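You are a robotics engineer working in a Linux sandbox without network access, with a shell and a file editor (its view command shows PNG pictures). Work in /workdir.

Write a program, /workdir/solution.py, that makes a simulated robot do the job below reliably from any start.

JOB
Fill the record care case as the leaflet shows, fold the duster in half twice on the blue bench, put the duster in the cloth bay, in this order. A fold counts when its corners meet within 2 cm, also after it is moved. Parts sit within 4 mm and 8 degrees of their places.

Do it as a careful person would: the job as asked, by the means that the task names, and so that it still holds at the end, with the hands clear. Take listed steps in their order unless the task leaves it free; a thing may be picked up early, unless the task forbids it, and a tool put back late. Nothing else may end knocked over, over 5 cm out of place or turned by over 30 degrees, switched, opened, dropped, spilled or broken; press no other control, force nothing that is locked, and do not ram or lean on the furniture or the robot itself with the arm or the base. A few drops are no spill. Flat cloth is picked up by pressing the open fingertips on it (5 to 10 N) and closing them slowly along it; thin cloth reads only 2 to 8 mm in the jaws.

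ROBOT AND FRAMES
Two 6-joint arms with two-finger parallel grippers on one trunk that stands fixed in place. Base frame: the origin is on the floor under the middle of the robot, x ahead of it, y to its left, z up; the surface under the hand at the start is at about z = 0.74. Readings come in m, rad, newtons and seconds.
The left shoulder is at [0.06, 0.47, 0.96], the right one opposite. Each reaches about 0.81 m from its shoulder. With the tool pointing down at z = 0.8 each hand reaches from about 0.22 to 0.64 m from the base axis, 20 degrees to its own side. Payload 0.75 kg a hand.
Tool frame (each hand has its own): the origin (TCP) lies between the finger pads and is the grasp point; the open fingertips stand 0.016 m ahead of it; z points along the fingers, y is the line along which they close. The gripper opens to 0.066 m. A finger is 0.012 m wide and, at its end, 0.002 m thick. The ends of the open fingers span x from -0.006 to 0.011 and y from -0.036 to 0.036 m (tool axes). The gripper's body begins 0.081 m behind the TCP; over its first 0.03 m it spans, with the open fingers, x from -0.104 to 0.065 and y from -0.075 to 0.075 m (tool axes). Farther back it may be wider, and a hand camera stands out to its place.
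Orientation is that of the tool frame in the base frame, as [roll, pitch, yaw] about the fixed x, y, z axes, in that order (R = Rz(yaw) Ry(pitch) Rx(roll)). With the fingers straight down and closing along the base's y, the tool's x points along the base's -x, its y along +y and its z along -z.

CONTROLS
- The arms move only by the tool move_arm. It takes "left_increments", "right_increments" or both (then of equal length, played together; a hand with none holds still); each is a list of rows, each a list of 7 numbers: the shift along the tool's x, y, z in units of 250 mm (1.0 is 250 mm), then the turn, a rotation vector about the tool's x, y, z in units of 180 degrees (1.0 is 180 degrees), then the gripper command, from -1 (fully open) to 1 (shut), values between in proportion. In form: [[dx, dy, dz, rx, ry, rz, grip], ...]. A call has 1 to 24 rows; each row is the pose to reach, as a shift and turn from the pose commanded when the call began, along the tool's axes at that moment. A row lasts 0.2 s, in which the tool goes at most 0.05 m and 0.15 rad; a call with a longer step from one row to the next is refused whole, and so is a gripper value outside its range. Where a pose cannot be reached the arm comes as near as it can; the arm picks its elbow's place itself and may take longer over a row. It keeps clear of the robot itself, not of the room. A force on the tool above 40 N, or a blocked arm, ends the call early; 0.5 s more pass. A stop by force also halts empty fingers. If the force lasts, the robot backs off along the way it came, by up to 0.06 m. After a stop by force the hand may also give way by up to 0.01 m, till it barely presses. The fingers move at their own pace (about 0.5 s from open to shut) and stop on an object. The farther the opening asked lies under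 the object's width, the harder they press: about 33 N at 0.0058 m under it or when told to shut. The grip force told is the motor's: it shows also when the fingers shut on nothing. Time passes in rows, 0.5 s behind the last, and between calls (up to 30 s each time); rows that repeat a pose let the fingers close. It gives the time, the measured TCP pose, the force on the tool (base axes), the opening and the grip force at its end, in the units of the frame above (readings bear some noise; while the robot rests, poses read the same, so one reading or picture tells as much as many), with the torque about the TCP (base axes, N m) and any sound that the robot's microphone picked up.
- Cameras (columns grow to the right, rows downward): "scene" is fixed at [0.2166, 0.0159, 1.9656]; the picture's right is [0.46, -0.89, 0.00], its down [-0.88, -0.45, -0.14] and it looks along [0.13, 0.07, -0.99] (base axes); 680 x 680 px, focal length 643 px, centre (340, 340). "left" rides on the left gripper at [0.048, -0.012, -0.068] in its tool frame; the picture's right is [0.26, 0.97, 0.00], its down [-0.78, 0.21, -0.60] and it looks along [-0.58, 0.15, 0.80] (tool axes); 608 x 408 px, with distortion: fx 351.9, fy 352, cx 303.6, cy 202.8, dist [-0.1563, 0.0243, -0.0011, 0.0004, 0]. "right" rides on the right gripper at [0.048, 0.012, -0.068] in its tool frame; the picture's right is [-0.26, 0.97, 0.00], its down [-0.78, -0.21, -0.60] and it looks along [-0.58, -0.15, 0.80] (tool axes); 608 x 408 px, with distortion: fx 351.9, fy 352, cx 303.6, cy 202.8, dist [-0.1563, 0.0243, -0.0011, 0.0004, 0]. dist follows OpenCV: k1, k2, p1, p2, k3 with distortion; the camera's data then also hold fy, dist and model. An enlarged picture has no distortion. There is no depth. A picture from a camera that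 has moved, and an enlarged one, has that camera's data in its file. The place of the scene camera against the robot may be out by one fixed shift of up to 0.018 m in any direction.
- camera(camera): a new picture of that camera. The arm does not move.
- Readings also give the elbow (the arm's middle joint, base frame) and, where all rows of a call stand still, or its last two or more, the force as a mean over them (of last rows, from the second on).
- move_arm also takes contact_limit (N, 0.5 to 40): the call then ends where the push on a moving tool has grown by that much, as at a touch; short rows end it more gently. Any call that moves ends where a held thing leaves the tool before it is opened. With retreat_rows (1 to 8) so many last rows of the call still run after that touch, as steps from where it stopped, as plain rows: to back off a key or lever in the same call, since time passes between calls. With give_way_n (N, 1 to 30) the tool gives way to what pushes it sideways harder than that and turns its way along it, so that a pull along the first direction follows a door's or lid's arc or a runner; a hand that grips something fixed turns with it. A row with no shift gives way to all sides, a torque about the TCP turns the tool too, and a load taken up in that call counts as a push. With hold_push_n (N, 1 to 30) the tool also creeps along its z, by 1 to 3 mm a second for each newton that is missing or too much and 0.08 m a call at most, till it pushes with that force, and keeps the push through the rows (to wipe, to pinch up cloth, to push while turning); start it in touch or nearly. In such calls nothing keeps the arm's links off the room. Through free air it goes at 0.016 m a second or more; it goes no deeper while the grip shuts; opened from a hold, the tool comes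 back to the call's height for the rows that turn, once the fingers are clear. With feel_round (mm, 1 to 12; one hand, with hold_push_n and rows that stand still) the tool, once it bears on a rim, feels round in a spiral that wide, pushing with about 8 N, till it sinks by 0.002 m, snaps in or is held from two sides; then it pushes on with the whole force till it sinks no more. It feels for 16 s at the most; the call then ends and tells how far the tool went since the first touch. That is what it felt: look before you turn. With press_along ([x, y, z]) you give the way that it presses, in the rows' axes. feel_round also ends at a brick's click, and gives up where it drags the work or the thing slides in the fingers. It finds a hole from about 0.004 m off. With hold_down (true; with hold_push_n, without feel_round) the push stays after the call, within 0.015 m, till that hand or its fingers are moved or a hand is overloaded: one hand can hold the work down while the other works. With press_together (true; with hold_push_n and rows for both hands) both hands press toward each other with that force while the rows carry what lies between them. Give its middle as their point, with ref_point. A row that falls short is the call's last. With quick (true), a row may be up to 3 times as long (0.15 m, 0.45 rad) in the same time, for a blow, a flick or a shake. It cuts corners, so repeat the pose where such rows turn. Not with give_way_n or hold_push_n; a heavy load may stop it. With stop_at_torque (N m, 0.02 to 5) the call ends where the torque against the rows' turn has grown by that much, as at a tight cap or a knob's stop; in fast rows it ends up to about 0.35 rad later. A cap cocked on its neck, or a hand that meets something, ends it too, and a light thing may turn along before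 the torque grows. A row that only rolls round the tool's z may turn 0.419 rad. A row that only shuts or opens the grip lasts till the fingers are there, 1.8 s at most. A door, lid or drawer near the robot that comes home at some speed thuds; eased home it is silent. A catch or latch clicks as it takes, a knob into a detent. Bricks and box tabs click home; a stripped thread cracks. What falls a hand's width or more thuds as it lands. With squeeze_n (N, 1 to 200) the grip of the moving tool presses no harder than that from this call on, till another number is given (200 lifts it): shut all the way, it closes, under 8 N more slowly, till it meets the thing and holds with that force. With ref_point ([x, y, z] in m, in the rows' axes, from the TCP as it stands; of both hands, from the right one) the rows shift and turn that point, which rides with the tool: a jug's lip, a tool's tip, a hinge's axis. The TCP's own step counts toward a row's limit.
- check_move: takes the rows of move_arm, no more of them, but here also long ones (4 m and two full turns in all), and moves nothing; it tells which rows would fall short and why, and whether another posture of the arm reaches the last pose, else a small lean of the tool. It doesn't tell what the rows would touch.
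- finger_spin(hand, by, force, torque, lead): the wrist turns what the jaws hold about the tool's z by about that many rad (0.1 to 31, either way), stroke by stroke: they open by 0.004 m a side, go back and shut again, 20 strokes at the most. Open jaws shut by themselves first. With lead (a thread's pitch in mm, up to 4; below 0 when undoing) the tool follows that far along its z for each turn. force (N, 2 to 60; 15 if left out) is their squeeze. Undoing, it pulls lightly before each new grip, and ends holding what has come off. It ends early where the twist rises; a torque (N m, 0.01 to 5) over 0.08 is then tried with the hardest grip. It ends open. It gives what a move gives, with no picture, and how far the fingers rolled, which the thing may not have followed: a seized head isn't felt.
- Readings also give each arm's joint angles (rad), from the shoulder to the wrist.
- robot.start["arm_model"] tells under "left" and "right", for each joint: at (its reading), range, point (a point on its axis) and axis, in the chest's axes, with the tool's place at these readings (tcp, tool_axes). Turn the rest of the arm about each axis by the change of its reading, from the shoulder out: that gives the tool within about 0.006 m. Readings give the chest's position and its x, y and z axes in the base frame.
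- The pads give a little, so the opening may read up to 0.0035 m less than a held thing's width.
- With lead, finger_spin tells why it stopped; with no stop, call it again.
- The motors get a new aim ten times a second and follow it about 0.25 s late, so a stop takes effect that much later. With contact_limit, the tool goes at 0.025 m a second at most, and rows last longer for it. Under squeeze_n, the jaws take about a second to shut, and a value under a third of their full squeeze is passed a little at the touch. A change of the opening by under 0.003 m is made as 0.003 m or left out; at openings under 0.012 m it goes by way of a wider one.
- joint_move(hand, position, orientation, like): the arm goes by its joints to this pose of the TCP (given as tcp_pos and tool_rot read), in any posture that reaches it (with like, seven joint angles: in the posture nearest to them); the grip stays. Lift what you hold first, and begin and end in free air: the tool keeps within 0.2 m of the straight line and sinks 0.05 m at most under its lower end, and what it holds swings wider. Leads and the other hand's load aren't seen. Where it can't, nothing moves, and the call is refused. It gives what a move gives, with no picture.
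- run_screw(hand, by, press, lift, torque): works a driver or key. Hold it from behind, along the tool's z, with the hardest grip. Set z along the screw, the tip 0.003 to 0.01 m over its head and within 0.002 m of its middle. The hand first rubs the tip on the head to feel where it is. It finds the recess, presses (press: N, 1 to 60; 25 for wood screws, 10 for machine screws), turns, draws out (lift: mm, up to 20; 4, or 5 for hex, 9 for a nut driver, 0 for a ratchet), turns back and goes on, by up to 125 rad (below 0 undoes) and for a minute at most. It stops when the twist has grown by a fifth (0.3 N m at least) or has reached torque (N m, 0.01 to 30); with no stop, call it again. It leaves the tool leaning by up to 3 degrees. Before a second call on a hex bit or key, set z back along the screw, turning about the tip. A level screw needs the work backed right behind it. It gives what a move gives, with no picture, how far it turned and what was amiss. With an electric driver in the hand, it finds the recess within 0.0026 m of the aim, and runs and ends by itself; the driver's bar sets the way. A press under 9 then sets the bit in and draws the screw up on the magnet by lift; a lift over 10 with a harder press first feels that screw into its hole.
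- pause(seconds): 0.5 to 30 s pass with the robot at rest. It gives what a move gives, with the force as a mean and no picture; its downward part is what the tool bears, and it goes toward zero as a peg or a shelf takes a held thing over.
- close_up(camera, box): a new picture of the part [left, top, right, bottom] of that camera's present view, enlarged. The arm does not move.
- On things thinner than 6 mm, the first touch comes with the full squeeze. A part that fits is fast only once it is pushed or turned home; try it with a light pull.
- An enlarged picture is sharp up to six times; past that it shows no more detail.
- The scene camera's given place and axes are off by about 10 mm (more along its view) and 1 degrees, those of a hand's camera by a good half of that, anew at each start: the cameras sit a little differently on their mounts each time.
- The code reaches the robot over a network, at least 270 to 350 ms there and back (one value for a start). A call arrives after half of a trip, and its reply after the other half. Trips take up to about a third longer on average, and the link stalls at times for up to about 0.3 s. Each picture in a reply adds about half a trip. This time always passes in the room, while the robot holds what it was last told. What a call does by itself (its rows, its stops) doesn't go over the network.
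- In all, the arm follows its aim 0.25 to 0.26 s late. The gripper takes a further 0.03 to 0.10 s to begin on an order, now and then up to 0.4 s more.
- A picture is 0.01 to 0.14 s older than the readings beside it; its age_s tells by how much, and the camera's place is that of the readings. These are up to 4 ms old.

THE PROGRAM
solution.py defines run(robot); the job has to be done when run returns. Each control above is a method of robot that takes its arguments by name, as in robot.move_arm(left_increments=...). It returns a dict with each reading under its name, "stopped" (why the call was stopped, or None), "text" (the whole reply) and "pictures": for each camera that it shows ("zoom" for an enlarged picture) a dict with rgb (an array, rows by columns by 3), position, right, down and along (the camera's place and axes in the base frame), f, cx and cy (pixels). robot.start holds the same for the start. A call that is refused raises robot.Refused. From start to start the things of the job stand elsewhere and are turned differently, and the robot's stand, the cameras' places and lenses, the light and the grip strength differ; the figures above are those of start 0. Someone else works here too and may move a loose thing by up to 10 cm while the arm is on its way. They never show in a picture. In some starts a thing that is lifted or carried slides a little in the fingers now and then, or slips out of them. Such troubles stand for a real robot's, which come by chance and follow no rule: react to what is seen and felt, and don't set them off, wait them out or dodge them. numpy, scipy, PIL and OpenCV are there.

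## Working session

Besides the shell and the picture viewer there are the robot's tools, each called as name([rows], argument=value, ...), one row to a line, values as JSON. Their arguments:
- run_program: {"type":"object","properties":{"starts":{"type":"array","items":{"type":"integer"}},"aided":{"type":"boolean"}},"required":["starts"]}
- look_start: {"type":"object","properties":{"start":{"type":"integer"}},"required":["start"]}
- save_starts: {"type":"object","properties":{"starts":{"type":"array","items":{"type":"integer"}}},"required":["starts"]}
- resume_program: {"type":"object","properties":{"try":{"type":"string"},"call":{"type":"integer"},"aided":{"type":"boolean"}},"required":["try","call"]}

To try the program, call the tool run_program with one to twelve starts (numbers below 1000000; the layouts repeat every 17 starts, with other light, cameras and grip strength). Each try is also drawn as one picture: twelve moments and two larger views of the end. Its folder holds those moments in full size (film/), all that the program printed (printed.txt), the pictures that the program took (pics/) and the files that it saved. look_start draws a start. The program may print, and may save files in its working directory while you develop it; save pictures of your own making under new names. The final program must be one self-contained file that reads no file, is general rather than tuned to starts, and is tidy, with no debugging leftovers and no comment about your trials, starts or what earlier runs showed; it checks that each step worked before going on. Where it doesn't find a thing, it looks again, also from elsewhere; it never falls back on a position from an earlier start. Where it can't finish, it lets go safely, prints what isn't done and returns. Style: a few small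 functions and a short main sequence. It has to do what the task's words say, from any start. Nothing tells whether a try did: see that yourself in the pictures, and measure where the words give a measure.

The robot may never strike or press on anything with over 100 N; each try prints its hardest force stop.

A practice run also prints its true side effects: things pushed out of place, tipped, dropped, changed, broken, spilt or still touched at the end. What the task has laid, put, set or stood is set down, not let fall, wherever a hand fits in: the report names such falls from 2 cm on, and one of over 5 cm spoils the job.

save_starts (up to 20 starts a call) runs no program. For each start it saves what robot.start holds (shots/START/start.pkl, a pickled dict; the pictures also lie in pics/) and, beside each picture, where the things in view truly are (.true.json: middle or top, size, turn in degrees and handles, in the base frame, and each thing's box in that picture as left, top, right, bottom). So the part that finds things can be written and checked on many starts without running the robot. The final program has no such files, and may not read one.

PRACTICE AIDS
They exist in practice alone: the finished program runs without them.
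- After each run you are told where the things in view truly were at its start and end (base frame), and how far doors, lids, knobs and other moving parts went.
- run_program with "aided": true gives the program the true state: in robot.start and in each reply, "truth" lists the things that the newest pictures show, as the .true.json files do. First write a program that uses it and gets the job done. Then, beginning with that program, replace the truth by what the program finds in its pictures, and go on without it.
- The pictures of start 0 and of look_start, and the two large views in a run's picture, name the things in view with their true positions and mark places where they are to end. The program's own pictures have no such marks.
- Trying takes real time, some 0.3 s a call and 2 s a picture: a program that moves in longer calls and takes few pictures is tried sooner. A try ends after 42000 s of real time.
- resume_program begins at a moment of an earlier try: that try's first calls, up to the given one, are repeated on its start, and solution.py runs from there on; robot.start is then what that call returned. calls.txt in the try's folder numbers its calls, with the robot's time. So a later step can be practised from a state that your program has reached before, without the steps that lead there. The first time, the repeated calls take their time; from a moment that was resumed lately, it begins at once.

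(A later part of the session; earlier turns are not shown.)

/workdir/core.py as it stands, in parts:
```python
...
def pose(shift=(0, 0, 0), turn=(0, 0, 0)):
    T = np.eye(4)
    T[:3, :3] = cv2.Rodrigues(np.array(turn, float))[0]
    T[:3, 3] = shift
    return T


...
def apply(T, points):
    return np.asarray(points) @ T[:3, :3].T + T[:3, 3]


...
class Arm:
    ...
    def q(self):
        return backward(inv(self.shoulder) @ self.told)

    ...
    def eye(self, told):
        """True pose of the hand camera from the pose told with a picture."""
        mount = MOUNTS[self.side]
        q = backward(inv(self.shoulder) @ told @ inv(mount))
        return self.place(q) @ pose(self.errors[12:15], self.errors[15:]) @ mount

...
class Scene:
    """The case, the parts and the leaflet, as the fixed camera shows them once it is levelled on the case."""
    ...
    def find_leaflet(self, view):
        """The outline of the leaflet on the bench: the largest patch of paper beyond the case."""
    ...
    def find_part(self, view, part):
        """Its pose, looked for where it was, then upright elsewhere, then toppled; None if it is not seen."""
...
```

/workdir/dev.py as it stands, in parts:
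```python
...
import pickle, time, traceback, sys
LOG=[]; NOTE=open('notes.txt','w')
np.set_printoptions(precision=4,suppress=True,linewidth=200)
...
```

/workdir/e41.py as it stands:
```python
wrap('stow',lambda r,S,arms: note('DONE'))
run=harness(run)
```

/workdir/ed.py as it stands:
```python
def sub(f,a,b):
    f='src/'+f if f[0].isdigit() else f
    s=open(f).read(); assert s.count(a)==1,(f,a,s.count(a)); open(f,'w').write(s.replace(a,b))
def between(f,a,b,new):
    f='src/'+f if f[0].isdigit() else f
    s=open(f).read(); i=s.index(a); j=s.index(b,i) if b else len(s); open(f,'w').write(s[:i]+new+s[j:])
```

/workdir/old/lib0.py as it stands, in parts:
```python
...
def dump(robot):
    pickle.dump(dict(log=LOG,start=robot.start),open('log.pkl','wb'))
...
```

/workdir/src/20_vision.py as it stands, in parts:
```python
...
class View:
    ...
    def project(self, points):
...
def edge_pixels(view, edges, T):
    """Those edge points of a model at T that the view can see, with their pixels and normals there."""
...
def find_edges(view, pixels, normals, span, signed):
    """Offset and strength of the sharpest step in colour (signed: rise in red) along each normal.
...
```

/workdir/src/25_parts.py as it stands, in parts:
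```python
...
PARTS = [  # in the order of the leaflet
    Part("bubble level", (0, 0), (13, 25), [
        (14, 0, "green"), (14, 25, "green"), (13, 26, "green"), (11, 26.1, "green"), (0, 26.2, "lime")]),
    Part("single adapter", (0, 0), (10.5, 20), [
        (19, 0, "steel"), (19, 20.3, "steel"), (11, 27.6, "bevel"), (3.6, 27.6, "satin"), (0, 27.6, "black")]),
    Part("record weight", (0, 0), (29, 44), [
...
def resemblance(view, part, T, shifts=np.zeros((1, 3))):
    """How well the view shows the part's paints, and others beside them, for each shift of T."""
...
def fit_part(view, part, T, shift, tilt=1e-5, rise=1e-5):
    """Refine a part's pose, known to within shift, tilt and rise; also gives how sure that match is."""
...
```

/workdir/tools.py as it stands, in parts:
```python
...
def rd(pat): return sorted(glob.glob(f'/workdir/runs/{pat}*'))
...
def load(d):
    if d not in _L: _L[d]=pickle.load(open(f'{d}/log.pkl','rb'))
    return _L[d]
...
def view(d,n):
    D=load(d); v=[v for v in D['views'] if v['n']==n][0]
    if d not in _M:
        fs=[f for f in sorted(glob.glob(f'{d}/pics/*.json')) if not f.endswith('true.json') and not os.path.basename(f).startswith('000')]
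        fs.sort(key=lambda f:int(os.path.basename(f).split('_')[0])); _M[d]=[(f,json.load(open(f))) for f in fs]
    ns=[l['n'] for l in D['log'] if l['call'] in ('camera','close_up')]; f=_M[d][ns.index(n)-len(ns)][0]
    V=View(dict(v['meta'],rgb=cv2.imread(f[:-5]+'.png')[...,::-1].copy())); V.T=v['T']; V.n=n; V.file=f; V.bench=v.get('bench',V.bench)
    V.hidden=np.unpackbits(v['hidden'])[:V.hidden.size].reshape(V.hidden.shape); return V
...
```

View /workdir/v/a.png

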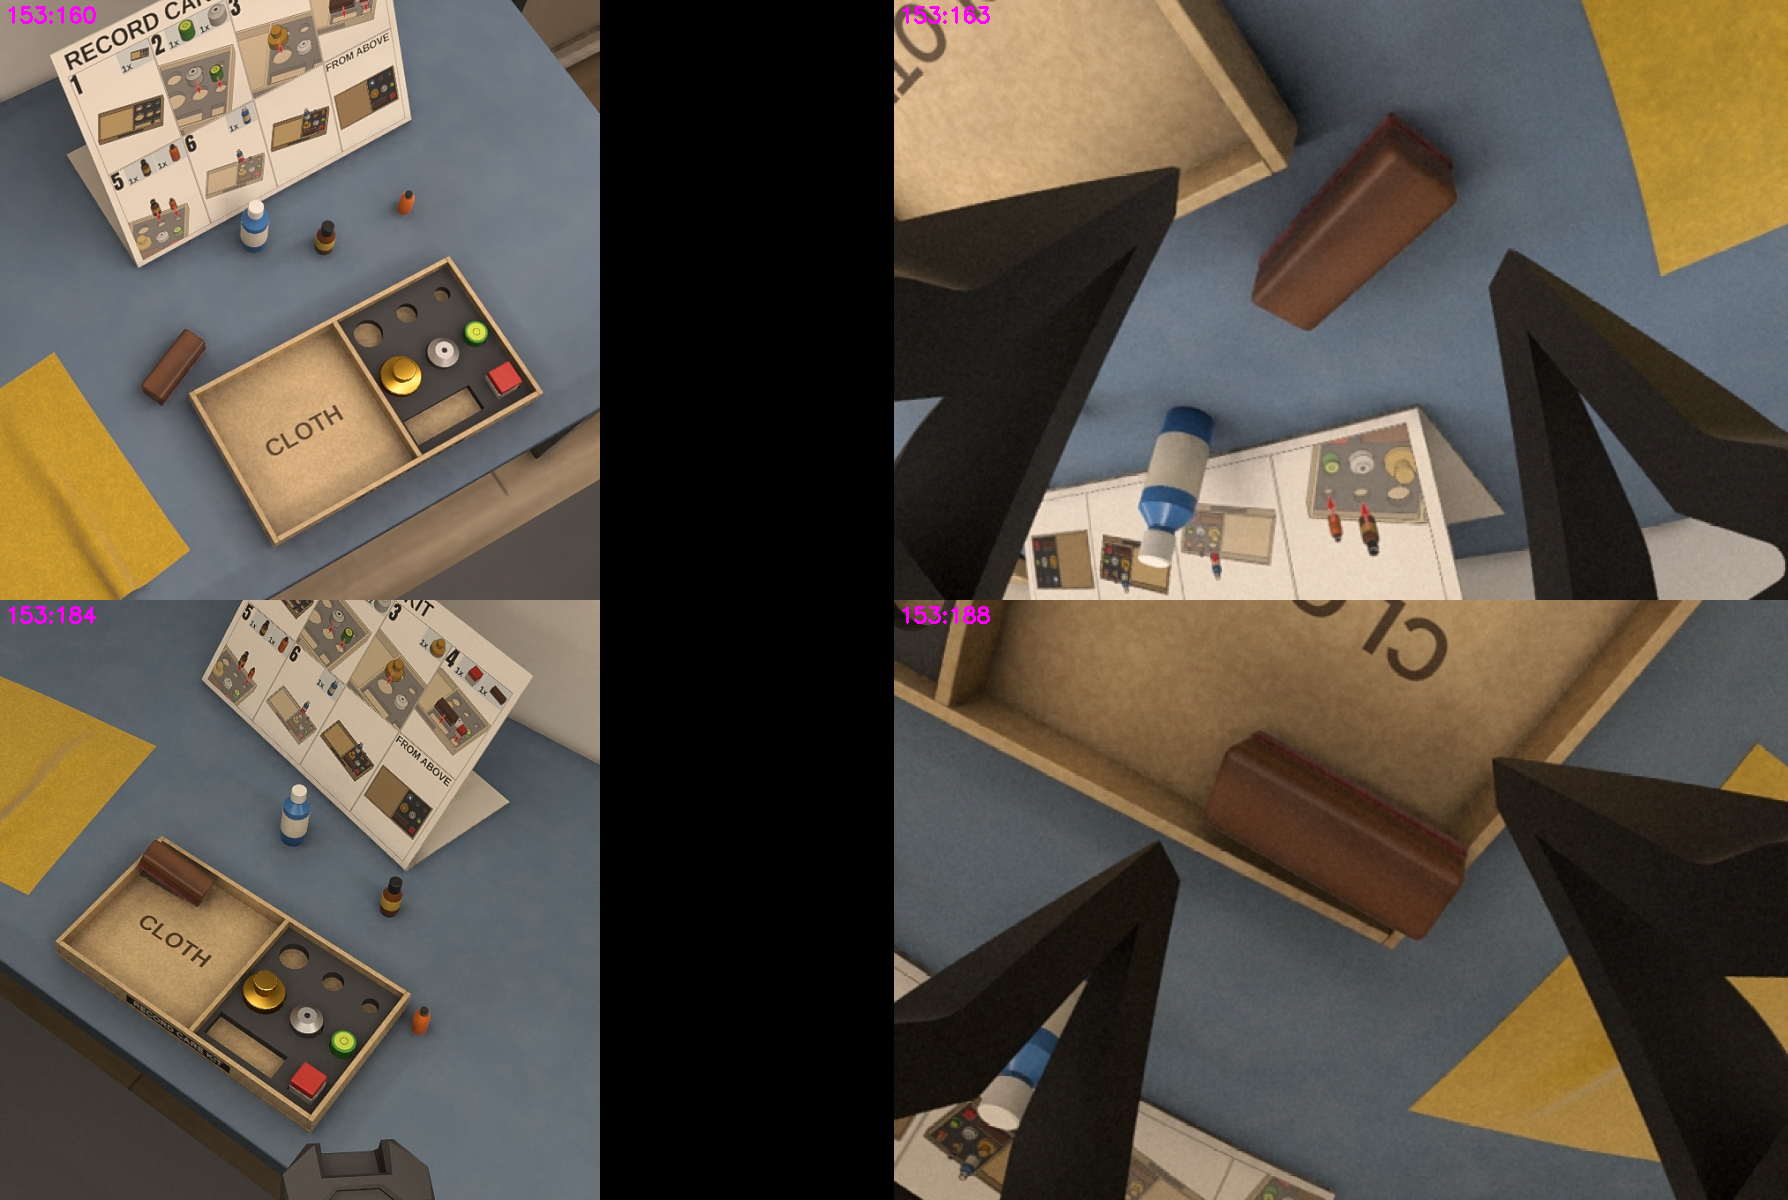

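```bash
cd /workdir && cat src/25_parts.py; cat tools.py | head -60; grep -l "inspect" t*.py; grep -H INSPECT runs/*/notes.txt | sed -E 's/notes.txt//; s/runs.//' | cut -c1-170 | tail -40
```

```text
# ---------------------------------------------------------------- the parts

PAINTS = {  # against the bench, in logarithms: red over green, blue over green, brightness
    "green": (-0.44, -0.75, -0.5), "lime": (0.06, -1.09, 0.3), "steel": (0.01, 0.0, -0.35), "bevel": (0.15, -0.15, 0.2),
    "satin": (0.15, -0.15, 0.46), "black": (0.16, -0.15, -0.75), "gold": (0.41, -1.2, -0.3), "bronze": (0.24, -0.8, -0.7),
    "white": (0.16, -0.19, 0.25), "red": (1.08, -0.2, -0.26), "velvet": (0.5, -0.13, -0.67), "wood": (0.47, -0.37, -0.42),
    "amber": (0.55, -0.45, -0.69), "yellow": (0.31, -0.89, -0.3), "orange": (0.76, -0.74, -0.43), "blue": (-0.31, 0.22, -0.17),
    "paper": (0.2, -0.27, 0.6),
}


class Part:
    """A rectangle of half size core, grown by a radius that changes with height.

    The profile runs from the foot to the top as (radius, height, paint up to there), in mm like core.
    The fingers hold it between the two heights of band; load is its weight in newtons.
    """

    def __init__(self, name, core, band, profile, load=0.3):
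        self.name, self.core, self.band, self.load = name, np.array(core) / 1000, np.array(band) / 1000, load
        steps = np.array([(0, 0)] + [p[:2] for p in profile]) / 1000
        self.radii, self.heights = steps[:, 0], steps[:, 1] + 1e-7 * np.arange(len(steps))
        self.height, self.round = self.heights[-1], not self.core.any()
        self.long = core[0] > core[1]
        self.middle = np.array([0, 0, self.height / 2])
        self.symmetry = 24 if self.round else 4 if core[0] == core[1] else 2
        self.width = 2 * (self.core[1] + self.radius(self.band[1] - 0.003))
        self.size = np.hypot(*self.core) + self.radii.max()
        rings, paints = [steps[0]], []
        for start, end, (_, _, paint) in zip(steps, steps[1:], profile):
            count = int(np.linalg.norm(end - start) / 0.003) + 1
            rings += list(np.linspace(start, end, count + 1)[1:])
            paints += [paint] * count
        turns = (np.arange(48 if self.round else 16) + 0.5) * np.pi / (24 if self.round else 8)
        slants = np.c_[np.cos(turns), np.sin(turns)]
        sides, across = outline(self.core, 0, 0.003)
        points, normals = np.vstack([sides, np.sign(slants) * self.core]), np.vstack([across, slants])
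        order = np.argsort(np.arctan2(*(points + 0.001 * normals).T[::-1]))
        points, normals = points[order], normals[order]
        self.mesh = np.array([lift(points + r * (normals if r >= 0 else points / self.core[1]), z) for r, z in rings])
        self.paints = np.array(paints)

    def sunk(self):
        """What shows of it in its pocket."""
        shown, first = copy(self), np.argmax(self.mesh[:, 0, 2] >= DEPTH)
        shown.mesh, shown.paints = self.mesh[first:], self.paints[first:]
        return shown

    def radius(self, z):
        return np.interp(z, self.heights, self.radii)

    def distance(self, points):
        """About how far points lie outside of it."""
        z = points[..., 2]
        radius = self.radius(np.clip(z, 0.001, self.height - 0.001))
        return np.maximum(outside(self.core, radius, points), np.maximum(-z, z - self.height))

    def unhidden(self, points, eye):
        rays = points[:, None] + unit(eye - points)[:, None] * np.geomspace(0.0012, 0.08, 14)[:, None]
        inside = (outside(self.core, self.radius(rays[..., 2]), rays) < -0.0003) & (rays[..., 2] < self.height - 0.0003)
        return ~(inside & (rays[..., 2] > 0)).any(1)

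    def faces(self, eye):
        """For each face of the mesh, the area that it shows to the eye; below zero where it faces away."""
        beside = np.roll(self.mesh, -1, 1)
        normals = np.cross(beside[1:] - self.mesh[:-1], self.mesh[1:] - beside[:-1]) / 2
        return (unit(eye - self.mesh[:-1]) * normals).sum(-1)

    def edges(self, eye):
        """Its outline and the borders between its paints, as far as the eye sees them."""
        mesh, front = self.mesh, self.faces(eye) > -1e-10
        level = (front[1:] != front[:-1]) | (front[1:] & (self.paints[1:] != self.paints[:-1])[:, None])
        upright = front != np.roll(front, 1, 1)
        start = np.vstack([mesh[1:-1][level], mesh[:-1][upright]])
        end = np.vstack([np.roll(mesh, -1, 1)[1:-1][level], mesh[1:][upright]])
        seen = self.unhidden((start + end) / 2, eye) & (np.linalg.norm(end - start, axis=1) > 0.0005)
        return (start + end)[seen] / 2, unit(end - start)[seen]

    def spots(self, eye, count):
        """Points spread evenly over what the eye sees of it, and their paints."""
        middles = ((self.mesh[:-1] + np.roll(self.mesh, -1, 1)[1:]) / 2).reshape(-1, 3)
        area = np.cumsum(np.maximum(self.faces(eye).ravel(), 0) * self.unhidden(middles, eye))
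        chosen = np.searchsorted(area, (np.arange(count) + 0.5) / count * area[-1])
        return middles[chosen], self.paints[chosen // self.mesh.shape[1]]

    def halo(self, eye):
        """Points that the eye sees just beside it."""
        turns, points = np.linspace(0, 2 * np.pi, 16, endpoint=False), self.mesh.reshape(-1, 3)
        aside = np.c_[np.cos(turns), np.sin(turns)] @ np.linalg.svd([eye - self.middle])[2][1:]
        return points[(points @ aside.T).argmax(0)] + 0.004 * aside

    def stances(self, upright):
        """The ways it can stand, or else lie or lean, on a level surface, with its middle over the origin."""
        tips = [(0, 0, 0)] if upright else [(tip, 0, 0) for tip in (np.pi / 2, 0.55, 1.1, 2, np.pi)] + [(0, 0.4, 0)] * self.long
        for tip in tips:
            T = pose(turn=tip) @ pose(-self.middle)
            T = raised(T, -apply(T, self.mesh)[..., 2].min())
            span = 2 * np.pi if abs(T[2, 2]) < 0.99 else 2 * np.pi / self.symmetry
            yield from (flat(0, 0, 0, yaw) @ T for yaw in np.arange(0, span, np.pi / 12))


PARTS = [  # in the order of the leaflet
    Part("bubble level", (0, 0), (13, 25), [
        (14, 0, "green"), (14, 25, "green"), (13, 26, "green"), (11, 26.1, "green"), (0, 26.2, "lime")]),
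    Part("single adapter", (0, 0), (10.5, 20), [
        (19, 0, "steel"), (19, 20.3, "steel"), (11, 27.6, "bevel"), (3.6, 27.6, "satin"), (0, 27.6, "black")]),
    Part("record weight", (0, 0), (29, 44), [
        (24.9, 0, "bronze"), (24.9, 20.4, "bronze"), (23.6, 21.6, "gold"), (11, 24.2, "gold"), (11, 35.3, "gold"),
        (13.2, 35.3, "gold"), (14, 36.1, "gold"), (14, 42.8, "gold"), (12.8, 44, "gold"), (0, 44, "gold")], load=4.6),
    Part("spare stylus pod", (13.5, 13.5), (13, 30), [
        (0.7, 0, "white"), (1.5, 0.8, "white"), (1.5, 19.8, "white"), (1.2, 20.6, "red"), (1.2, 30.9, "red"),
        (0.3, 31.8, "red"), (-13, 31.8, "red")]),
    Part("record brush", (42, 12), (13, 26), [
        (3.4, 0, "velvet"), (4.2, 0.8, "velvet"), (4.2, 5.5, "velvet"), (3, 7.5, "velvet"), (4, 10.3, "wood"),
        (4, 25.6, "wood"), (2.9, 28.5, "wood"), (0, 29.6, "wood"), (-11.5, 29.6, "wood")]),
    Part("stylus fluid bottle", (0, 0), (18, 36), [
        (12, 0, "amber"), (12, 15.4, "amber"), (12, 34, "yellow"), (12, 36.1, "amber"), (7.9, 44.8, "amber"),
        (7.9, 61.1, "black"), (7.1, 61.9, "black"), (0, 61.9, "black")]),
    Part("stylus brush", (0, 0), (13, 30), [
        (9, 0, "orange"), (9, 29.6, "orange"), (6, 35.6, "orange"), (5, 35.6, "orange"), (5, 41.7, "black"),
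        (4.3, 42.4, "black"), (0, 42.4, "black")]),
    Part("wash bottle", (0, 0), (42, 65), [
        (17, 0, "blue"), (17, 18.7, "blue"), (17, 55.7, "white"), (17, 65.3, "blue"), (9.5, 74.5, "blue"),
        (8.5, 79.4, "blue"), (9.6, 79.4, "white"), (9.6, 94.8, "white"), (8.6, 95.8, "white"), (0, 95.8, "white")]),
]


def resemblance(view, part, T, shifts=np.zeros((1, 3))):
    """How well the view shows the part's paints, and others beside them, for each shift of T."""
    eye = apply(inv(T), view.T[:3, 3])
    spots, paints = part.spots(eye, 80)
    pixels = view.project(apply(T, np.vstack([spots, part.halo(eye)])) + shifts[:, None])
    tints, seen = view.tints(pixels), view.shows(pixels)
    own = likeness(tints[:, :80], np.array([PAINTS[paint] for paint in paints])) * seen[:, :80]
    beside = np.max([likeness(tints[:, 80:], PAINTS[paint]) for paint in set(part.paints) - {"steel", "black"}], axis=0)
    return own.sum(1) / np.maximum(seen[:, :80].sum(1), 40) - 0.5 * beside.mean(1)


def likeness(tints, paint):
    spread = (0.1, 0.18, 0.45) + np.abs(paint) * (0.14, 0.14, 0)
    return 1 / (1 + (((tints - paint) / spread) ** 2).sum(-1) ** 2)


def support(case, point):
    """Height of what a part would stand on at this point."""
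    local = apply(inv(case), point)
    if outside(CASE, 0, local) > 0:
        return BENCH
    return BENCH + (FLOOR if max(within(shape, local) for shape in (BAY, *POCKETS.values())) > 0 else FOAM)


def search_part(view, part, case, free, upright):
    """Poses at which the view resembles the part, on the free bench or in the case, the best first."""
    cell, found = 0.004, []
    xs, ys = case[0, 3] + np.arange(-0.25, 0.5, cell), case[1, 3] + np.arange(-0.5, 0.6, cell)
    points = lift(grid(xs, ys), BENCH + part.height / 2)
    pixels = view.project(points).reshape(len(xs), len(ys), 2)
    tints = view.tints(pixels)
    paint = np.max([likeness(tints, PAINTS[paint]) for paint in set(part.paints) - {"steel", "black", "white"}], axis=0)
    paint, blur = paint * view.shows(pixels), part.width / cell / 3
    peaks = (cv2.GaussianBlur(paint, (0, 0), blur) - cv2.GaussianBlur(paint, (0, 0), 3 * blur)).ravel() * free(points)
    shifts = lift(grid(*[np.arange(-1, 1.01, 0.125) * (0.012 + part.height / 4)] * 2), 0)
    for _ in range(8 if upright else 4):
        point = points[peaks.argmax()]
        peaks[np.linalg.norm(points - point, axis=1) < 0.03] = -1
        for stance in part.stances(upright):
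            T = flat(point[0], point[1], support(case, point)) @ stance
            scores = resemblance(view, part, T, shifts) * free(point + shifts)
            found.append((scores.max(), pose(shifts[scores.argmax()]) @ T))
    return [T for score, T in sorted(found, key=lambda pair: -pair[0])[:6] if score > 0.25]


def fit_part(view, part, T, shift, tilt=1e-5, rise=1e-5):
    """Refine a part's pose, known to within shift, tilt and rise; also gives how sure that match is."""
    span = shift * view.focal[0] / np.linalg.norm(apply(T, part.middle) - view.T[:3, 3])
    spread = np.array([shift, shift, rise, tilt, tilt, 0.2])
    level = pose(apply(T, part.middle))
    posed = inv(level) @ T

    def edges(eye):
        points, tangents = part.edges(apply(inv(posed), eye))
        return apply(posed, points), tangents @ posed[:3, :3].T

    if part.round and abs(T[2, 2]) > 0.7:
        spread[5] = 1e-5
    level, share, _ = align(view, edges, level, spread, np.geomspace(np.clip(1.5 * span, 4, 40), 2, 7))
    return level @ posed, share + resemblance(view, part, level @ posed)[0]
import pickle,glob,json,cv2,numpy as np,os
from mont import mont
from core import *
np.set_printoptions(precision=4,suppress=True,linewidth=200)
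def rd(pat): return sorted(glob.glob(f'/workdir/runs/{pat}*'))
_L={}
def load(d):
    if d not in _L: _L[d]=pickle.load(open(f'{d}/log.pkl','rb'))
    return _L[d]
_M={}
def view(d,n):
    D=load(d); v=[v for v in D['views'] if v['n']==n][0]
    if d not in _M:
        fs=[f for f in sorted(glob.glob(f'{d}/pics/*.json')) if not f.endswith('true.json') and not os.path.basename(f).startswith('000')]
        fs.sort(key=lambda f:int(os.path.basename(f).split('_')[0])); _M[d]=[(f,json.load(open(f))) for f in fs]
    ns=[l['n'] for l in D['log'] if l['call'] in ('camera','close_up')]; f=_M[d][ns.index(n)-len(ns)][0]
    V=View(dict(v['meta'],rgb=cv2.imread(f[:-5]+'.png')[...,::-1].copy())); V.T=v['T']; V.n=n; V.file=f; V.bench=v.get('bench',V.bench)
    V.hidden=np.unpackbits(v['hidden'])[:V.hidden.size].reshape(V.hidden.shape); return V
def dots(im,px,col=(0,255,0),r=10):
    for p in px: cv2.circle(im,tuple(np.clip(np.round(p*16),-1e5,1e5).astype(int).tolist()),r,col,-1,cv2.LINE_AA,4)
    return im
def overlay(v,edges,T,im=None,col=(0,255,0),r=10):
    im=np.ascontiguousarray(v.rgb.copy()) if im is None else im
    cs,_=cv2.findContours(v.hidden,0,1); cv2.drawContours(im,cs,-1,(255,0,0),1)
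    return dots(im,edge_pixels(v,edges,T)[1],col,r)
class _R:
    def __init__(s,D): s.start=D['start']
def arms_of(d):
    D=load(d); src=load(rd(D['keep']['resumed'])[0]) if 'resumed' in D['keep'] else D
    r=_R(src); r.start={**src['start'],**D['start']}; A=[Arm(r,s) for s in ('left','right')]
    for a in A: a.errors=D['keep'].get(a.side,np.zeros(18))
    return A
def skeleton(a,q):
    """told-frame points with radii"""
    T=a.shoulder@forward(q); up=a.shoulder@pose(turn=(0,0,q[0]))@pose(turn=(0,q[1]+CRANK,0))@pose((0,0,UPPER)); wr=apply(T,(0,0,-HAND))
    link=np.vstack([np.linspace(up[:3,3],wr,12),np.linspace(wr,apply(T,(0,0,-0.11)),5)])
    box=np.vstack([grid(np.linspace(-0.105,-0.04,4),np.linspace(-0.04,0.04,4),(-0.085,-0.13)),grid(np.linspace(-0.03,0.034,3),np.linspace(-0.075,0.075,7),(-0.065,-0.1)),grid([0.067],(-0.025,0.025),(-0.066,-0.1))])
    return np.vstack([link,apply(T,box)]),np.r_[np.full(len(link),0.035),np.zeros(len(box))]
def apart(L,qL,R,qR):
    (a,ra),(b,rb)=skeleton(L,qL),skeleton(R,qR); return (np.linalg.norm(a[:,None]-b,axis=-1)-ra[:,None]-rb).min()

def scene_at(d,n):
    """the scene as surveyed from the last zoom up to call n"""
    D=load(d); S=Scene.__new__(Scene); S.case=D['keep']['case']; S.places={}; S.failed=[]; S.whole=view(d,D['views'][0]['n'])
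    if 'places' in D['keep']:
        k=max(k for k in D['keep']['places'] if k<=n); S.case,pl=D['keep']['places'][k]; S.places={p:pl[p.name] for p in PARTS if p.name in pl}; V=view(d,k)
    else:
        V=view(d,[v['n'] for v in D['views'] if v['n']<=n and v['meta']['f']>700][-1]); S.leaflet=None; S.find_leaflet(V); S.find_parts(V,PARTS)
    S.find_leaflet(V); S.find_bare(V); return S,V
tr.py
142_start101/:[477 1256] INSPECT wb [ 469.  -445.3  757.1] (90.0, -147.0) m 1.74 was [ 468.6 -445.2  757. ] (90.0, -147.0) true [ 468.  -445.2  757. ]
142_start101/:[528 1391] INSPECT wb [ 458.8 -398.9  757.1] (91.0, 158.0) m 1.68 was [ 458.2 -399.   757. ] (89.0, 158.0) true [ 457.3 -399.6  757. ]
142_start101/:[610 1615] INSPECT wb [ 418.1 -391.7  757.1] (90.0, 144.0) m 1.66 was [ 417.6 -391.7  757. ] (88.0, 143.0) true [ 416.7 -392.   757. ]
142_start101/:[667 1774] INSPECT wb [ 485.1 -508.9  757.1] (90.0, -127.0) m 1.63 was [ 483.7 -510.2  757. ] (85.0, -129.0) true [ 483.2 -509.3  757. ]
142_start101/:[718 1909] INSPECT wb [ 383.3 -469.2  757.1] (90.0, -130.0) m 1.64 was [ 383.1 -469.2  757. ] (92.0, -129.0) true [ 380.8 -468.6  757. ]
142_start101/:[771 2048] INSPECT wb [ 366.8 -403.2  757.1] (90.0, 154.0) m 1.72 was [ 366.1 -403.4  757. ] (89.0, 154.0) true [ 364.4 -403.7  757. ]
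142_start101/:[864 2291] INSPECT wb [ 317.1 -532.   757.2] (90.0, 153.0) m 1.64 was [ 316.7 -532.1  757. ] (91.0, 153.0) true [ 313.3 -531.1  757. ]
142_start101/:[949 2525] INSPECT wb [ 508.9 -380.5  757.1] (90.0, 155.0) m 1.65 was [ 508.4 -380.8  757. ] (89.0, 155.0) true [ 505.9 -381.7  757. ]
142_start101/:[967 2578] INSPECT wb [ 512.  -469.6  757.2] (90.0, -178.0) m 1.69 was [ 511.6 -469.8  757. ] (90.0, -178.0) true [ 508.6 -470.7  757. ]
142_start101/:[1020 2729] INSPECT wb [ 553.  -332.8  768.9] (75.0, -160.0) m 1.76 was [ 556.1 -336.3  757. ] (75.0, -160.0) true [ 554.7 -331.9  768. ]
142_start101/:[1036 2771] INSPECT wb [ 541.7 -333.9  770.4] (73.0, -157.0) m 1.79 was [ 541.8 -334.2  768.9] (75.0, -156.0) true [ 542.6 -333.   770. ]
142_start101/:[1087 2910] INSPECT wb [ 403.6 -463.   757. ] (90.0, -134.0) m 1.67 was [ 403.2 -463.   757. ] (91.0, -134.0) true [ 406.8 -462.   757. ]
142_start101/:[1138 3056] INSPECT wb [ 381.4 -410.8  757. ] (90.0, -178.0) m 1.72 was [ 381.8 -411.1  757. ] (95.0, -176.0) true [ 384.  -410.5  757. ]
142_start101/:[1157 3109] INSPECT wb [ 488.5 -471.6  757.3] (90.0, -179.0) m 1.79 was [ 488.1 -471.8  757. ] (90.0, -178.0) true [ 491.6 -471.2  757. ]
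142_start101/:[1220 3283] INSPECT wb [ 535.5 -336.3  757.2] (91.0, 80.0) m 1.61 was [ 535.2 -336.5  757. ] (89.0, 80.0) true [ 536.7 -335.6  757. ]
142_start102/:[238 604] INSPECT rb [ 327.1 -219.9  770. ] (12.0, 105.0) m 1.43 was [ 325.6 -217.9  777.3] (22.0, 110.0) true [ 328.7 -219.7  768. ]
142_start102/:[297 758] INSPECT rb [ 329.4 -221.9  767.5] (2.0, 25.0) m 1.23 was [ 326.8 -221.1  777.3] (12.0, -111.0) true [ 330.1 -221.4  768. ]
142_start102/:[341 869] INSPECT rb [ 328.3 -222.2  770.7] (13.0, 85.0) m 1.35 was [ 327.  -220.6  777.3] (23.0, 102.0) true [ 330.2 -223.4  768. ]
142_start102/:[417 1063] INSPECT rb [ 323.7 -216.3  787.7] (15.0, 129.0) m 1.28 was [ 327.3 -218.   777.3] (21.0, 104.0) true [ 331.6 -220.   768. ]
142_start102/:[436 1114] INSPECT rb [ 328.1 -215.3  794.7] (23.0, 151.0) m 1.21 was [ 330.7 -219.8  787.7] (15.0, 130.0) true [ 335.6 -220.   768. ]
142_start102/:[452 1156] INSPECT rb [ 329.4 -223.2  782.2] (16.0, 118.0) m 0.88 was [ 333.6 -235.4  760.8] (0.0, 158.0) true [ 335.4 -220.   768. ]
142_start102/:[494 1263] INSPECT sfb [ 537.8 -228.2  752. ] (91.0, -96.0) m 1.60 was [ 537.4 -228.7  752. ] (92.0, -95.0) true [ 537.7 -228.9  752. ]
142_start102/:[502 1284] INSPECT sfb [ 537.9 -228.5  752.2] (90.0, -96.0) m 1.65 was [ 537.3 -228.8  752. ] (91.0, -96.0) true [ 537.7 -228.9  752. ]
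142_start103/:[152 388] INSPECT ssp [ 463.1 -234.7  773.4] (11.0, 167.0) m 1.64 was [ 464.6 -238.5  761.9] (0.0, -119.0) true [ 465.7 -235.4  776. ]
142_start103/:[276 711] INSPECT sb [ 501.  -349.8  749.2] (91.0, -131.0) m 1.37 was [ 499.8 -350.2  749. ] (89.0, -133.0) true [ 499.8 -350.   749. ]
142_start103/:[336 880] INSPECT wb [ 436.3 -167.4  774.4] (76.0, 159.0) m 1.76 was [ 440.7 -171.8  763. ] (76.0, 159.0) true [ 436.4 -167.4  778. ]
144_start116/:[188 474] INSPECT rb [ 364.9 -154.   775.6] (20.0, 95.0) m 1.58 was [ 368.3 -154.2  760.8] (0.0, 48.0) true [ 365.3 -153.7  775. ]
144_start117/:[210 532] INSPECT rb [406.6 -81.1 761.9] (2.0, 139.0) m 1.60 was [406.6 -81.5 760.8] (nan, -130.0) true [405.7 -81.1 761. ]
146_start130/:[88 218] INSPECT sa [ 579.5 -172.5  753.9] (0.0, 43.0) m 1.60 was [ 579.6 -172.6  753.8] (0.0, 44.0) true [ 579.7 -172.2  754. ]
150_start149/:[85 208] INSPECT sa [ 563.3 -203.1  754.1] (1.0, 175.0) m 1.61 was [ 564.1 -203.8  753.8] (0.0, -171.0) true [ 563.7 -203.6  754. ]
150_start153/:[117 292] INSPECT rw [ 521.7 -206.7  762.3] (1.0, 69.0) m 1.30 was [ 520.4 -206.6  761.9] (0.0, -154.0) true [ 519.2 -206.9  762. ]
150_start156/:[216 547] INSPECT rb [ 341.6 -231.7  775. ] (10.0, -179.0) m 1.63 was [ 342.5 -233.2  766.9] (1.0, -90.0) true [ 345.9 -233.8  761. ]
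150_start156/:[235 600] INSPECT rb [ 355.4 -229.1  775. ] (10.0, 162.0) m 1.57 was [ 356.3 -225.4  775. ] (10.0, -180.0) true [ 359.4 -232.2  761. ]
150_start156/:[251 645] INSPECT rb [ 355.  -229.1  776.7] (12.0, 153.0) m 1.59 was [ 356.5 -225.8  775. ] (10.0, 162.0) true [ 359.3 -232.1  761. ]
150_start156/:[270 698] INSPECT rb [ 371.8 -228.   771.5] (58.0, 2.0) m 1.30 was [ 370.5 -224.2  776.7] (12.0, 153.0) true [ 374.9 -230.7  761. ]
152_start171/:[123 310] INSPECT rw [ 544.1 -199.8  762.3] (1.0, 47.0) m 1.34 was [ 543.2 -201.2  761.9] (1.0, 137.0) true [ 543.1 -200.2  762. ]
152_start175/:[215 526] INSPECT rb [ 316.  -228.9  777.6] (4.0, 78.0) m 1.59 was [ 316.4 -229.7  774.5] (4.0, 114.0) true [ 319.9 -231.5  766. ]
152_start175/:[231 566] INSPECT rb [ 320.  -231.   764.6] (13.0, -4.0) m 1.59 was [ 322.4 -229.7  760.8] (0.0, -21.0) true [ 320.  -231.6  766. ]
153_start180/:[192 532] INSPECT rb [418.6 -18.9 777.9] (66.0, -173.0) m 1.26 was [425.2 -14.7 760.8] (0.0, -146.0) true [417.6 -19.9 773. ]
153_start186/:[166 421] INSPECT rb [522.2  31.3 757.2] (89.0, -154.0) m 1.39 was [523.1  32.4 754.8] (0.0, -158.0) true [522.8  32.2 755. ]
```

```bash
cd /workdir && cat src/20_vision.py; grep -n -A12 "def _insp\|INSPECT" tr.py | head -50
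```

```text
# ---------------------------------------------------------------- pictures

class View:
    """A picture with its lens and its camera's pose: as told, and as corrected (T)."""

    def __init__(self, picture):
        self.rgb = picture["rgb"]
        self.smooth = cv2.GaussianBlur(self.rgb.astype(np.float32), (0, 0), 0.8)
        self.focal = np.array([picture["f"], picture.get("fy", picture["f"])])
        self.centre = np.array([picture["cx"], picture["cy"]]) - 0.5
        self.dist = np.array(picture.get("dist", np.zeros(5)), float)
        axes = np.column_stack([picture[k] for k in ("right", "down", "along")])
        self.told = self.T = pose(picture["position"], Rotation.from_matrix(axes).as_rotvec())
        self.hidden = np.zeros(self.rgb.shape[:2], np.uint8)
        sample = self.smooth[::8, ::8].reshape(-1, 3) + 8
        blue = sample[:, 2] / sample[:, 0]
        self.bench = np.median(sample[blue >= np.quantile(blue, 0.7)], axis=0)  # the bluest large thing in a wide view

    def project(self, points):
        d = (points - self.T[:3, 3]) @ self.T[:3, :3]
        depth = np.maximum(d[..., 2], 1e-3)
        x, y = d[..., 0] / depth, d[..., 1] / depth
        k1, k2, p1, p2, k3 = self.dist
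        r2 = np.minimum(x * x + y * y, 2.0)
        gain = 1 + r2 * (k1 + r2 * (k2 + r2 * k3))
        bent = [x * gain + 2 * p1 * x * y + p2 * (r2 + 2 * x * x), y * gain + 2 * p2 * x * y + p1 * (r2 + 2 * y * y)]
        return np.stack(bent, -1) * self.focal + self.centre

    def shows(self, pixels, margin=3):
        height, width = self.hidden.shape
        u, v = np.moveaxis(np.clip(pixels, 0, (width - 1, height - 1)).astype(int), -1, 0)
        return (u >= margin) & (u < width - margin) & (v >= margin) & (v < height - margin) & (self.hidden[v, u] == 0)

    def colours(self, pixels):
        """Colours at a table of pixels (rows x columns x 2)."""
        return cv2.remap(self.smooth, pixels.astype(np.float32), None, cv2.INTER_LINEAR, borderMode=cv2.BORDER_REPLICATE)

    def tints(self, pixels):
        """Those colours against that of the bench, as PAINTS has them."""
        return np.log((self.colours(pixels) + 8) / self.bench) @ np.array([[3, 0, 1], [-3, -3, 1], [0, 3, 1]]) / 3

    def top_view(self, xs, ys, z):
        """The picture as a map of the plane at height z, and where it is known."""
        pixels = self.project(lift(grid(xs, ys), z)).reshape(len(xs), len(ys), 2)
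        return self.colours(pixels), self.shows(pixels)


def edge_pixels(view, edges, T):
    """Those edge points of a model at T that the view can see, with their pixels and normals there."""
    points, tangents = edges(apply(inv(T), view.T[:3, 3]))
    pixels = view.project(apply(T, points))
    along = unit(view.project(apply(T, points + 1e-4 * tangents)) - pixels)
    seen = view.shows(pixels)
    return points[seen], pixels[seen], along[seen] @ [[0, -1], [1, 0]]


def find_edges(view, pixels, normals, span, signed):
    """Offset and strength of the sharpest step in colour (signed: rise in red) along each normal.

    A step in brightness alone counts for less, as shadows make those.
    """
    steps = np.arange(-span - 1, span + 1.01, 0.5)
    line = pixels[:, None] + steps[:, None] * normals[:, None]
    side = (normals @ [[0, 1], [-1, 0]])[:, None]
    profile = sum(view.colours(line + k * side) for k in (-1, 0, 1)) / 3
    rise = profile[:, 2:] - profile[:, :-2]
    rise = rise[..., 0] if signed else np.linalg.norm(rise - 0.7 * rise.mean(-1, keepdims=True), axis=-1) / 0.75
    peak = (rise[:, 1:-1] >= rise[:, :-2]) & (rise[:, 1:-1] >= rise[:, 2:])
    merit = peak * np.sqrt(np.maximum(rise[:, 1:-1], 0)) * np.exp(-0.7 * (steps[2:-2] / span) ** 2)
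    best = merit.argmax(1)
    a, b, c = (rise[np.arange(len(best)), best + k] for k in range(3))
    offset = steps[best + 2] + 0.25 * np.clip((a - c) / np.minimum(a - 2 * b + c, -1e-6), -1, 1)
    return offset, np.where(merit.max(1) > 0, b, 0)


def align(view, edges, T, sigma, spans, signed=False):
    """Move a model from T, about as far as sigma allows, till its edges lie on those of the picture.

    Gives the pose, the share of its edges that were found there, and the pose's information matrix.
    """
    start, prior, share, information = T, np.diag(1 / np.square(sigma)), 0.0, np.zeros((6, 6))
    for span in spans:
        points, pixels, normals = edge_pixels(view, edges, T)
        if len(points) < 25:
            return T, 0.0, information
        offset, strength = find_edges(view, pixels, normals, span, signed)
        moved = [view.project(apply(T @ pose(d[:3], d[3:]), points)) for d in 1e-6 * np.eye(6)]
        J = ((np.array(moved) - pixels) * normals).sum(-1).T / 1e-6
        drift, step = twist(inv(start) @ T), np.zeros(6)
        for scale in span / np.array([1.5, 2.5, 4, 4]):
            weight = np.clip((strength - 1.5) / 6, 0, 1) / (1 + ((offset - J @ step) / scale) ** 2) / scale ** 2
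            information = J.T @ (weight[:, None] * J) / 4
            step = np.linalg.solve(information + prior, J.T @ (weight * offset) / 4 - prior @ drift)
        T = T @ pose(step[:3], step[3:])
        share = np.mean((np.abs(offset - J @ step) < span / 2) & (strength > 3))
    return T, share, information


# ---------------------------------------------------------------- the case

FLOOR, FOAM, RIM = 0.006, 0.018, 0.030
DEPTH = FOAM - FLOOR
CASE = np.array([0.1025, 0.185])
TRAY = (0.0, -0.098), (0.0965, 0.081), 0.0
BAY = (0.0, 0.084), (0.0965, 0.095), 0.0
POCKETS = {  # middle, half size and radius, in the order of the leaflet
    "bubble level": ((0.0, -0.158), (0, 0), 0.015),
    "single adapter": ((0.0, -0.109), (0, 0), 0.020),
    "record weight": ((0.0, -0.049), (0, 0), 0.026),
    "spare stylus pod": ((-0.066, -0.154), (0.016, 0.016), 0.0),
    "record brush": ((-0.066, -0.070), (0.017, 0.047), 0.0),
    "stylus fluid bottle": ((0.066, -0.102), (0, 0), 0.013),
    "stylus brush": ((0.066, -0.154), (0, 0), 0.010),
    "wash bottle": ((0.066, -0.046), (0, 0), 0.018),
}


def within(shape, points):
    middle, core, radius = shape
    return -outside(core, radius, points[..., :2] - middle)


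def case_edges(eye):
    """The edges of the case that can be seen from eye, each directed with its lighter side to the left."""
    found = []

    def depth(shape, points, z):
        return within(shape, eye + (points - eye) * (z - eye[2]) / (points[:, 2:] - eye[2]))

    def add(points, lighter, seen):
        found.append((points[seen], lift(lighter[seen] @ [[0, -1], [1, 0]], 0)))

    for pocket in POCKETS.values():
        points, out = outline(pocket[1], pocket[2], 0.003)
        top, bottom = lift(points + pocket[0], FOAM), lift(points + pocket[0], FLOOR)
        add(top, -out, (depth(pocket, top, FLOOR) > 0.001) & (depth(TRAY, top, RIM) > 0.001))
        add(top, out, (depth(pocket, top, FLOOR) < -0.003) & (depth(TRAY, top, RIM) > 0.001))
        add(bottom, -out, (depth(pocket, bottom, FOAM) > 0.001) & (depth(TRAY, bottom, RIM) > 0.001))
    points, out = outline(CASE, 0, 0.006)
    add(lift(points, RIM), -out, ((eye[:2] - points) * out).sum(1) < -0.005)
    points, out = outline(TRAY[1], 0, 0.006)
    facing = ((eye[:2] - points - TRAY[0]) * out).sum(1)
    add(lift(points + TRAY[0], RIM), out, facing > 0.005)
    add(lift(points + TRAY[0], FOAM), out, facing < -0.005)
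    return tuple(np.vstack(part) for part in zip(*found))


def match_case(view, around, span, yaws):
    """Where a map of the case's light wood best matches the view, within span of a point."""
    cell, half = 0.004, 0.22
    ticks = np.arange(-span - half, span + half, cell)
    colours, known = view.top_view(around[0] + ticks, around[1] + ticks, BENCH + FOAM)
    wood = np.clip((colours[..., 0] - 0.75 * colours[..., 2]) / np.median(view.smooth[..., 1]), 0.25, 0.6)
    wood = np.where(known, wood - 0.4, 0).astype(np.float32)
    inner, best = np.arange(-half, half, cell), (-np.inf,)
    for yaw in yaws:
        points = apply(flat(0, 0, 0, -yaw), lift(grid(inner, inner), 0))
        light = (within(TRAY, points) < 0) | np.any([within(p, points) > 0.001 for p in POCKETS.values()], axis=0)
        edge = outside(CASE, 0, points)
        model = np.where(edge < 0, np.where(within(BAY, points) > 0.01, 0.3, 2.0 * light - 1), -1.0 * (edge < 0.012))
        scores = cv2.matchTemplate(wood, model.reshape(len(inner), -1).astype(np.float32), cv2.TM_CCORR)
        _, score, _, (column, row) = cv2.minMaxLoc(scores)
        if score > best[0]:
            best = score, flat(around[0] + ticks[row] + half, around[1] + ticks[column] + half, BENCH, yaw)
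    return best[1]


def fit_case(view, guess, sigma=(0.02, 0.02, 0.02, 0.05, 0.05, 0.1), spans=(12, 9, 6, 4, 2.5, 1.5, 1.5)):
    return align(view, case_edges, guess, sigma, spans, signed=True)

47:wrap('inspect',lambda r,S,arms,p: (FITS.append((LAST['n'],p.name,S.places[p])),note('INSPECT',short(p),mm(apply(S.places[p],p.middle)),axis(S.places[p]),'m %.2f'%LAST['m'],'was',mm(apply(LAST['was'],p.middle)),axis(LAST['was']),'true',S.robot.truth and mm(apply(room(S.robot,S),thing(S.robot,p.name)['centre'])))),before=lambda S,arms,p: LAST.update(was=S.places[p]))
48-def _gr(S,robot,arms):
49-    KEEP['case']=S.case; note('case',S.case[:3,3],heading(S.case))
50-    for a in arms: KEEP[a.side]=a.errors; KEEP[a.side+'_bench']=a.bench
51-wrap('get_ready',_gr)
```

```bash
cd /workdir && cp -r src bak/src_153 && python3 - <<'E'
from ed import *
between('src/20_vision.py','def align(view','        drift, step =','''def edge_gaps(view, edges, T, span, signed):
    """A row for each edge point in view: the offset and strength of the picture's edge, and how a move shifts the point."""
    points, pixels, normals = edge_pixels(view, edges, T)
    if not len(points):
        return np.zeros((0, 8))
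    moved = np.array([view.project(apply(T @ pose(d[:3], d[3:]), points)) for d in 1e-6 * np.eye(6)])
    return np.column_stack([*find_edges(view, pixels, normals, span, signed), *((moved - pixels) * normals).sum(-1) / 1e-6])


def align(views, edges, T, sigma, spans, signed=False):
    """Move a model from T, about as far as sigma allows, till its edges lie on those of the pictures.

    Gives the pose, the share of its edges that were found there, and the pose's information matrix.
    """
    start, prior, share, information = T, np.diag(1 / np.square(sigma)), 0.0, np.zeros((6, 6))
    for span in spans:
        rows = np.vstack([edge_gaps(view, edges, T, span, signed) for view in views])
        if len(rows) < 25:
            return T, 0.0, information
        offset, strength, J = rows[:, 0], rows[:, 1], rows[:, 2:]
''')
sub('src/20_vision.py','align(view, case_edges','align([view], case_edges')
sub('src/25_parts.py','''def fit_part(view, part, T, shift, tilt=1e-5, rise=1e-5):
    """Refine a part's pose, known to within shift, tilt and rise; also gives how sure that match is."""''','''def fit_part(view, part, T, shift, tilt=1e-5, rise=1e-5, further=()):
    """Refine a part's pose, known to within shift, tilt and rise, in this and further views; also gives how sure that is."""''')
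sub('src/25_parts.py','align(view, edges, level','align([view, *further], edges, level')
sub('src/25_parts.py','share + resemblance(view, part, level @ posed)[0]','share + np.mean([resemblance(each, part, level @ posed) for each in (view, *further)])')
E
cat ed.py; sed -n '/^def edge_gaps/,/^# ---/p' src/20_vision.py | tail -22; ./build.sh tr.py trc.py e41.py
cat > t60.py <<'E'
from tools import *
import re,time
short={''.join(w[0] for w in p.name.split()):p for p in PARTS}
cases=[]
for d in rd('14[1-9]')+rd('15'):
    L=[l for l in open(d+'/notes.txt') if 'INSPECT' in l]
    for l in (L if len(L)<5 else L[::4]):
        m=re.match(r'\[(\d+) \d+\] INSPECT (\w+) \[(.*?)\].*true \[(.*?)\]',l)
        if not m: continue
        n,p=int(m[1]),short[m[2]]; D=load(d); true=np.array(m[4].split(),float)/1000
        zs=[v['n'] for v in D['views'] if v['n']<=n and v['meta']['f']>700]; 
        hs=[v['n'] for v in D['views'] if zs[-1]<v['n']<=n and v['meta']['f']<500]
        try: Z,H=view(d,zs[-1]),view(d,hs[-1])
        except Exception as e: continue
        S=Scene.__new__(Scene); S.whole=Z; k=max(k for k in D['keep']['places'] if k<=zs[-1]); S.case,pl=D['keep']['places'][k]; S.places={q:pl[q.name] for q in PARTS if q is not p}; S.find_leaflet(Z)
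        g=S.find_part(Z,p)
        if g is not None: cases.append((os.path.basename(d),n,p.name,Z,H,g,true,np.array(m[3].split(),float)/1000,S.case))
pickle.dump(cases,open('cache/insp.pkl','wb')); print(len(cases))
E
python3 t60.py
```

```text
def sub(f,a,b):
    f='src/'+f if f[0].isdigit() else f
    s=open(f).read(); assert s.count(a)==1,(f,a,s.count(a)); open(f,'w').write(s.replace(a,b))
def between(f,a,b,new):
    f='src/'+f if f[0].isdigit() else f
    s=open(f).read(); i=s.index(a); j=s.index(b,i) if b else len(s); open(f,'w').write(s[:i]+new+s[j:])
def align(views, edges, T, sigma, spans, signed=False):
    """Move a model from T, about as far as sigma allows, till its edges lie on those of the pictures.

    Gives the pose, the share of its edges that were found there, and the pose's information matrix.
    """
    start, prior, share, information = T, np.diag(1 / np.square(sigma)), 0.0, np.zeros((6, 6))
    for span in spans:
        rows = np.vstack([edge_gaps(view, edges, T, span, signed) for view in views])
        if len(rows) < 25:
            return T, 0.0, information
        offset, strength, J = rows[:, 0], rows[:, 1], rows[:, 2:]
        drift, step = twist(inv(start) @ T), np.zeros(6)
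        for scale in span / np.array([1.5, 2.5, 4, 4]):
            weight = np.clip((strength - 1.5) / 6, 0, 1) / (1 + ((offset - J @ step) / scale) ** 2) / scale ** 2
            information = J.T @ (weight[:, None] * J) / 4
            step = np.linalg.solve(information + prior, J.T @ (weight * offset) / 4 - prior @ drift)
        T = T @ pose(step[:3], step[3:])
        share = np.mean((np.abs(offset - J @ step) < span / 2) & (strength > 3))
    return T, share, information


# ---------------------------------------------------------------- the case
28
```

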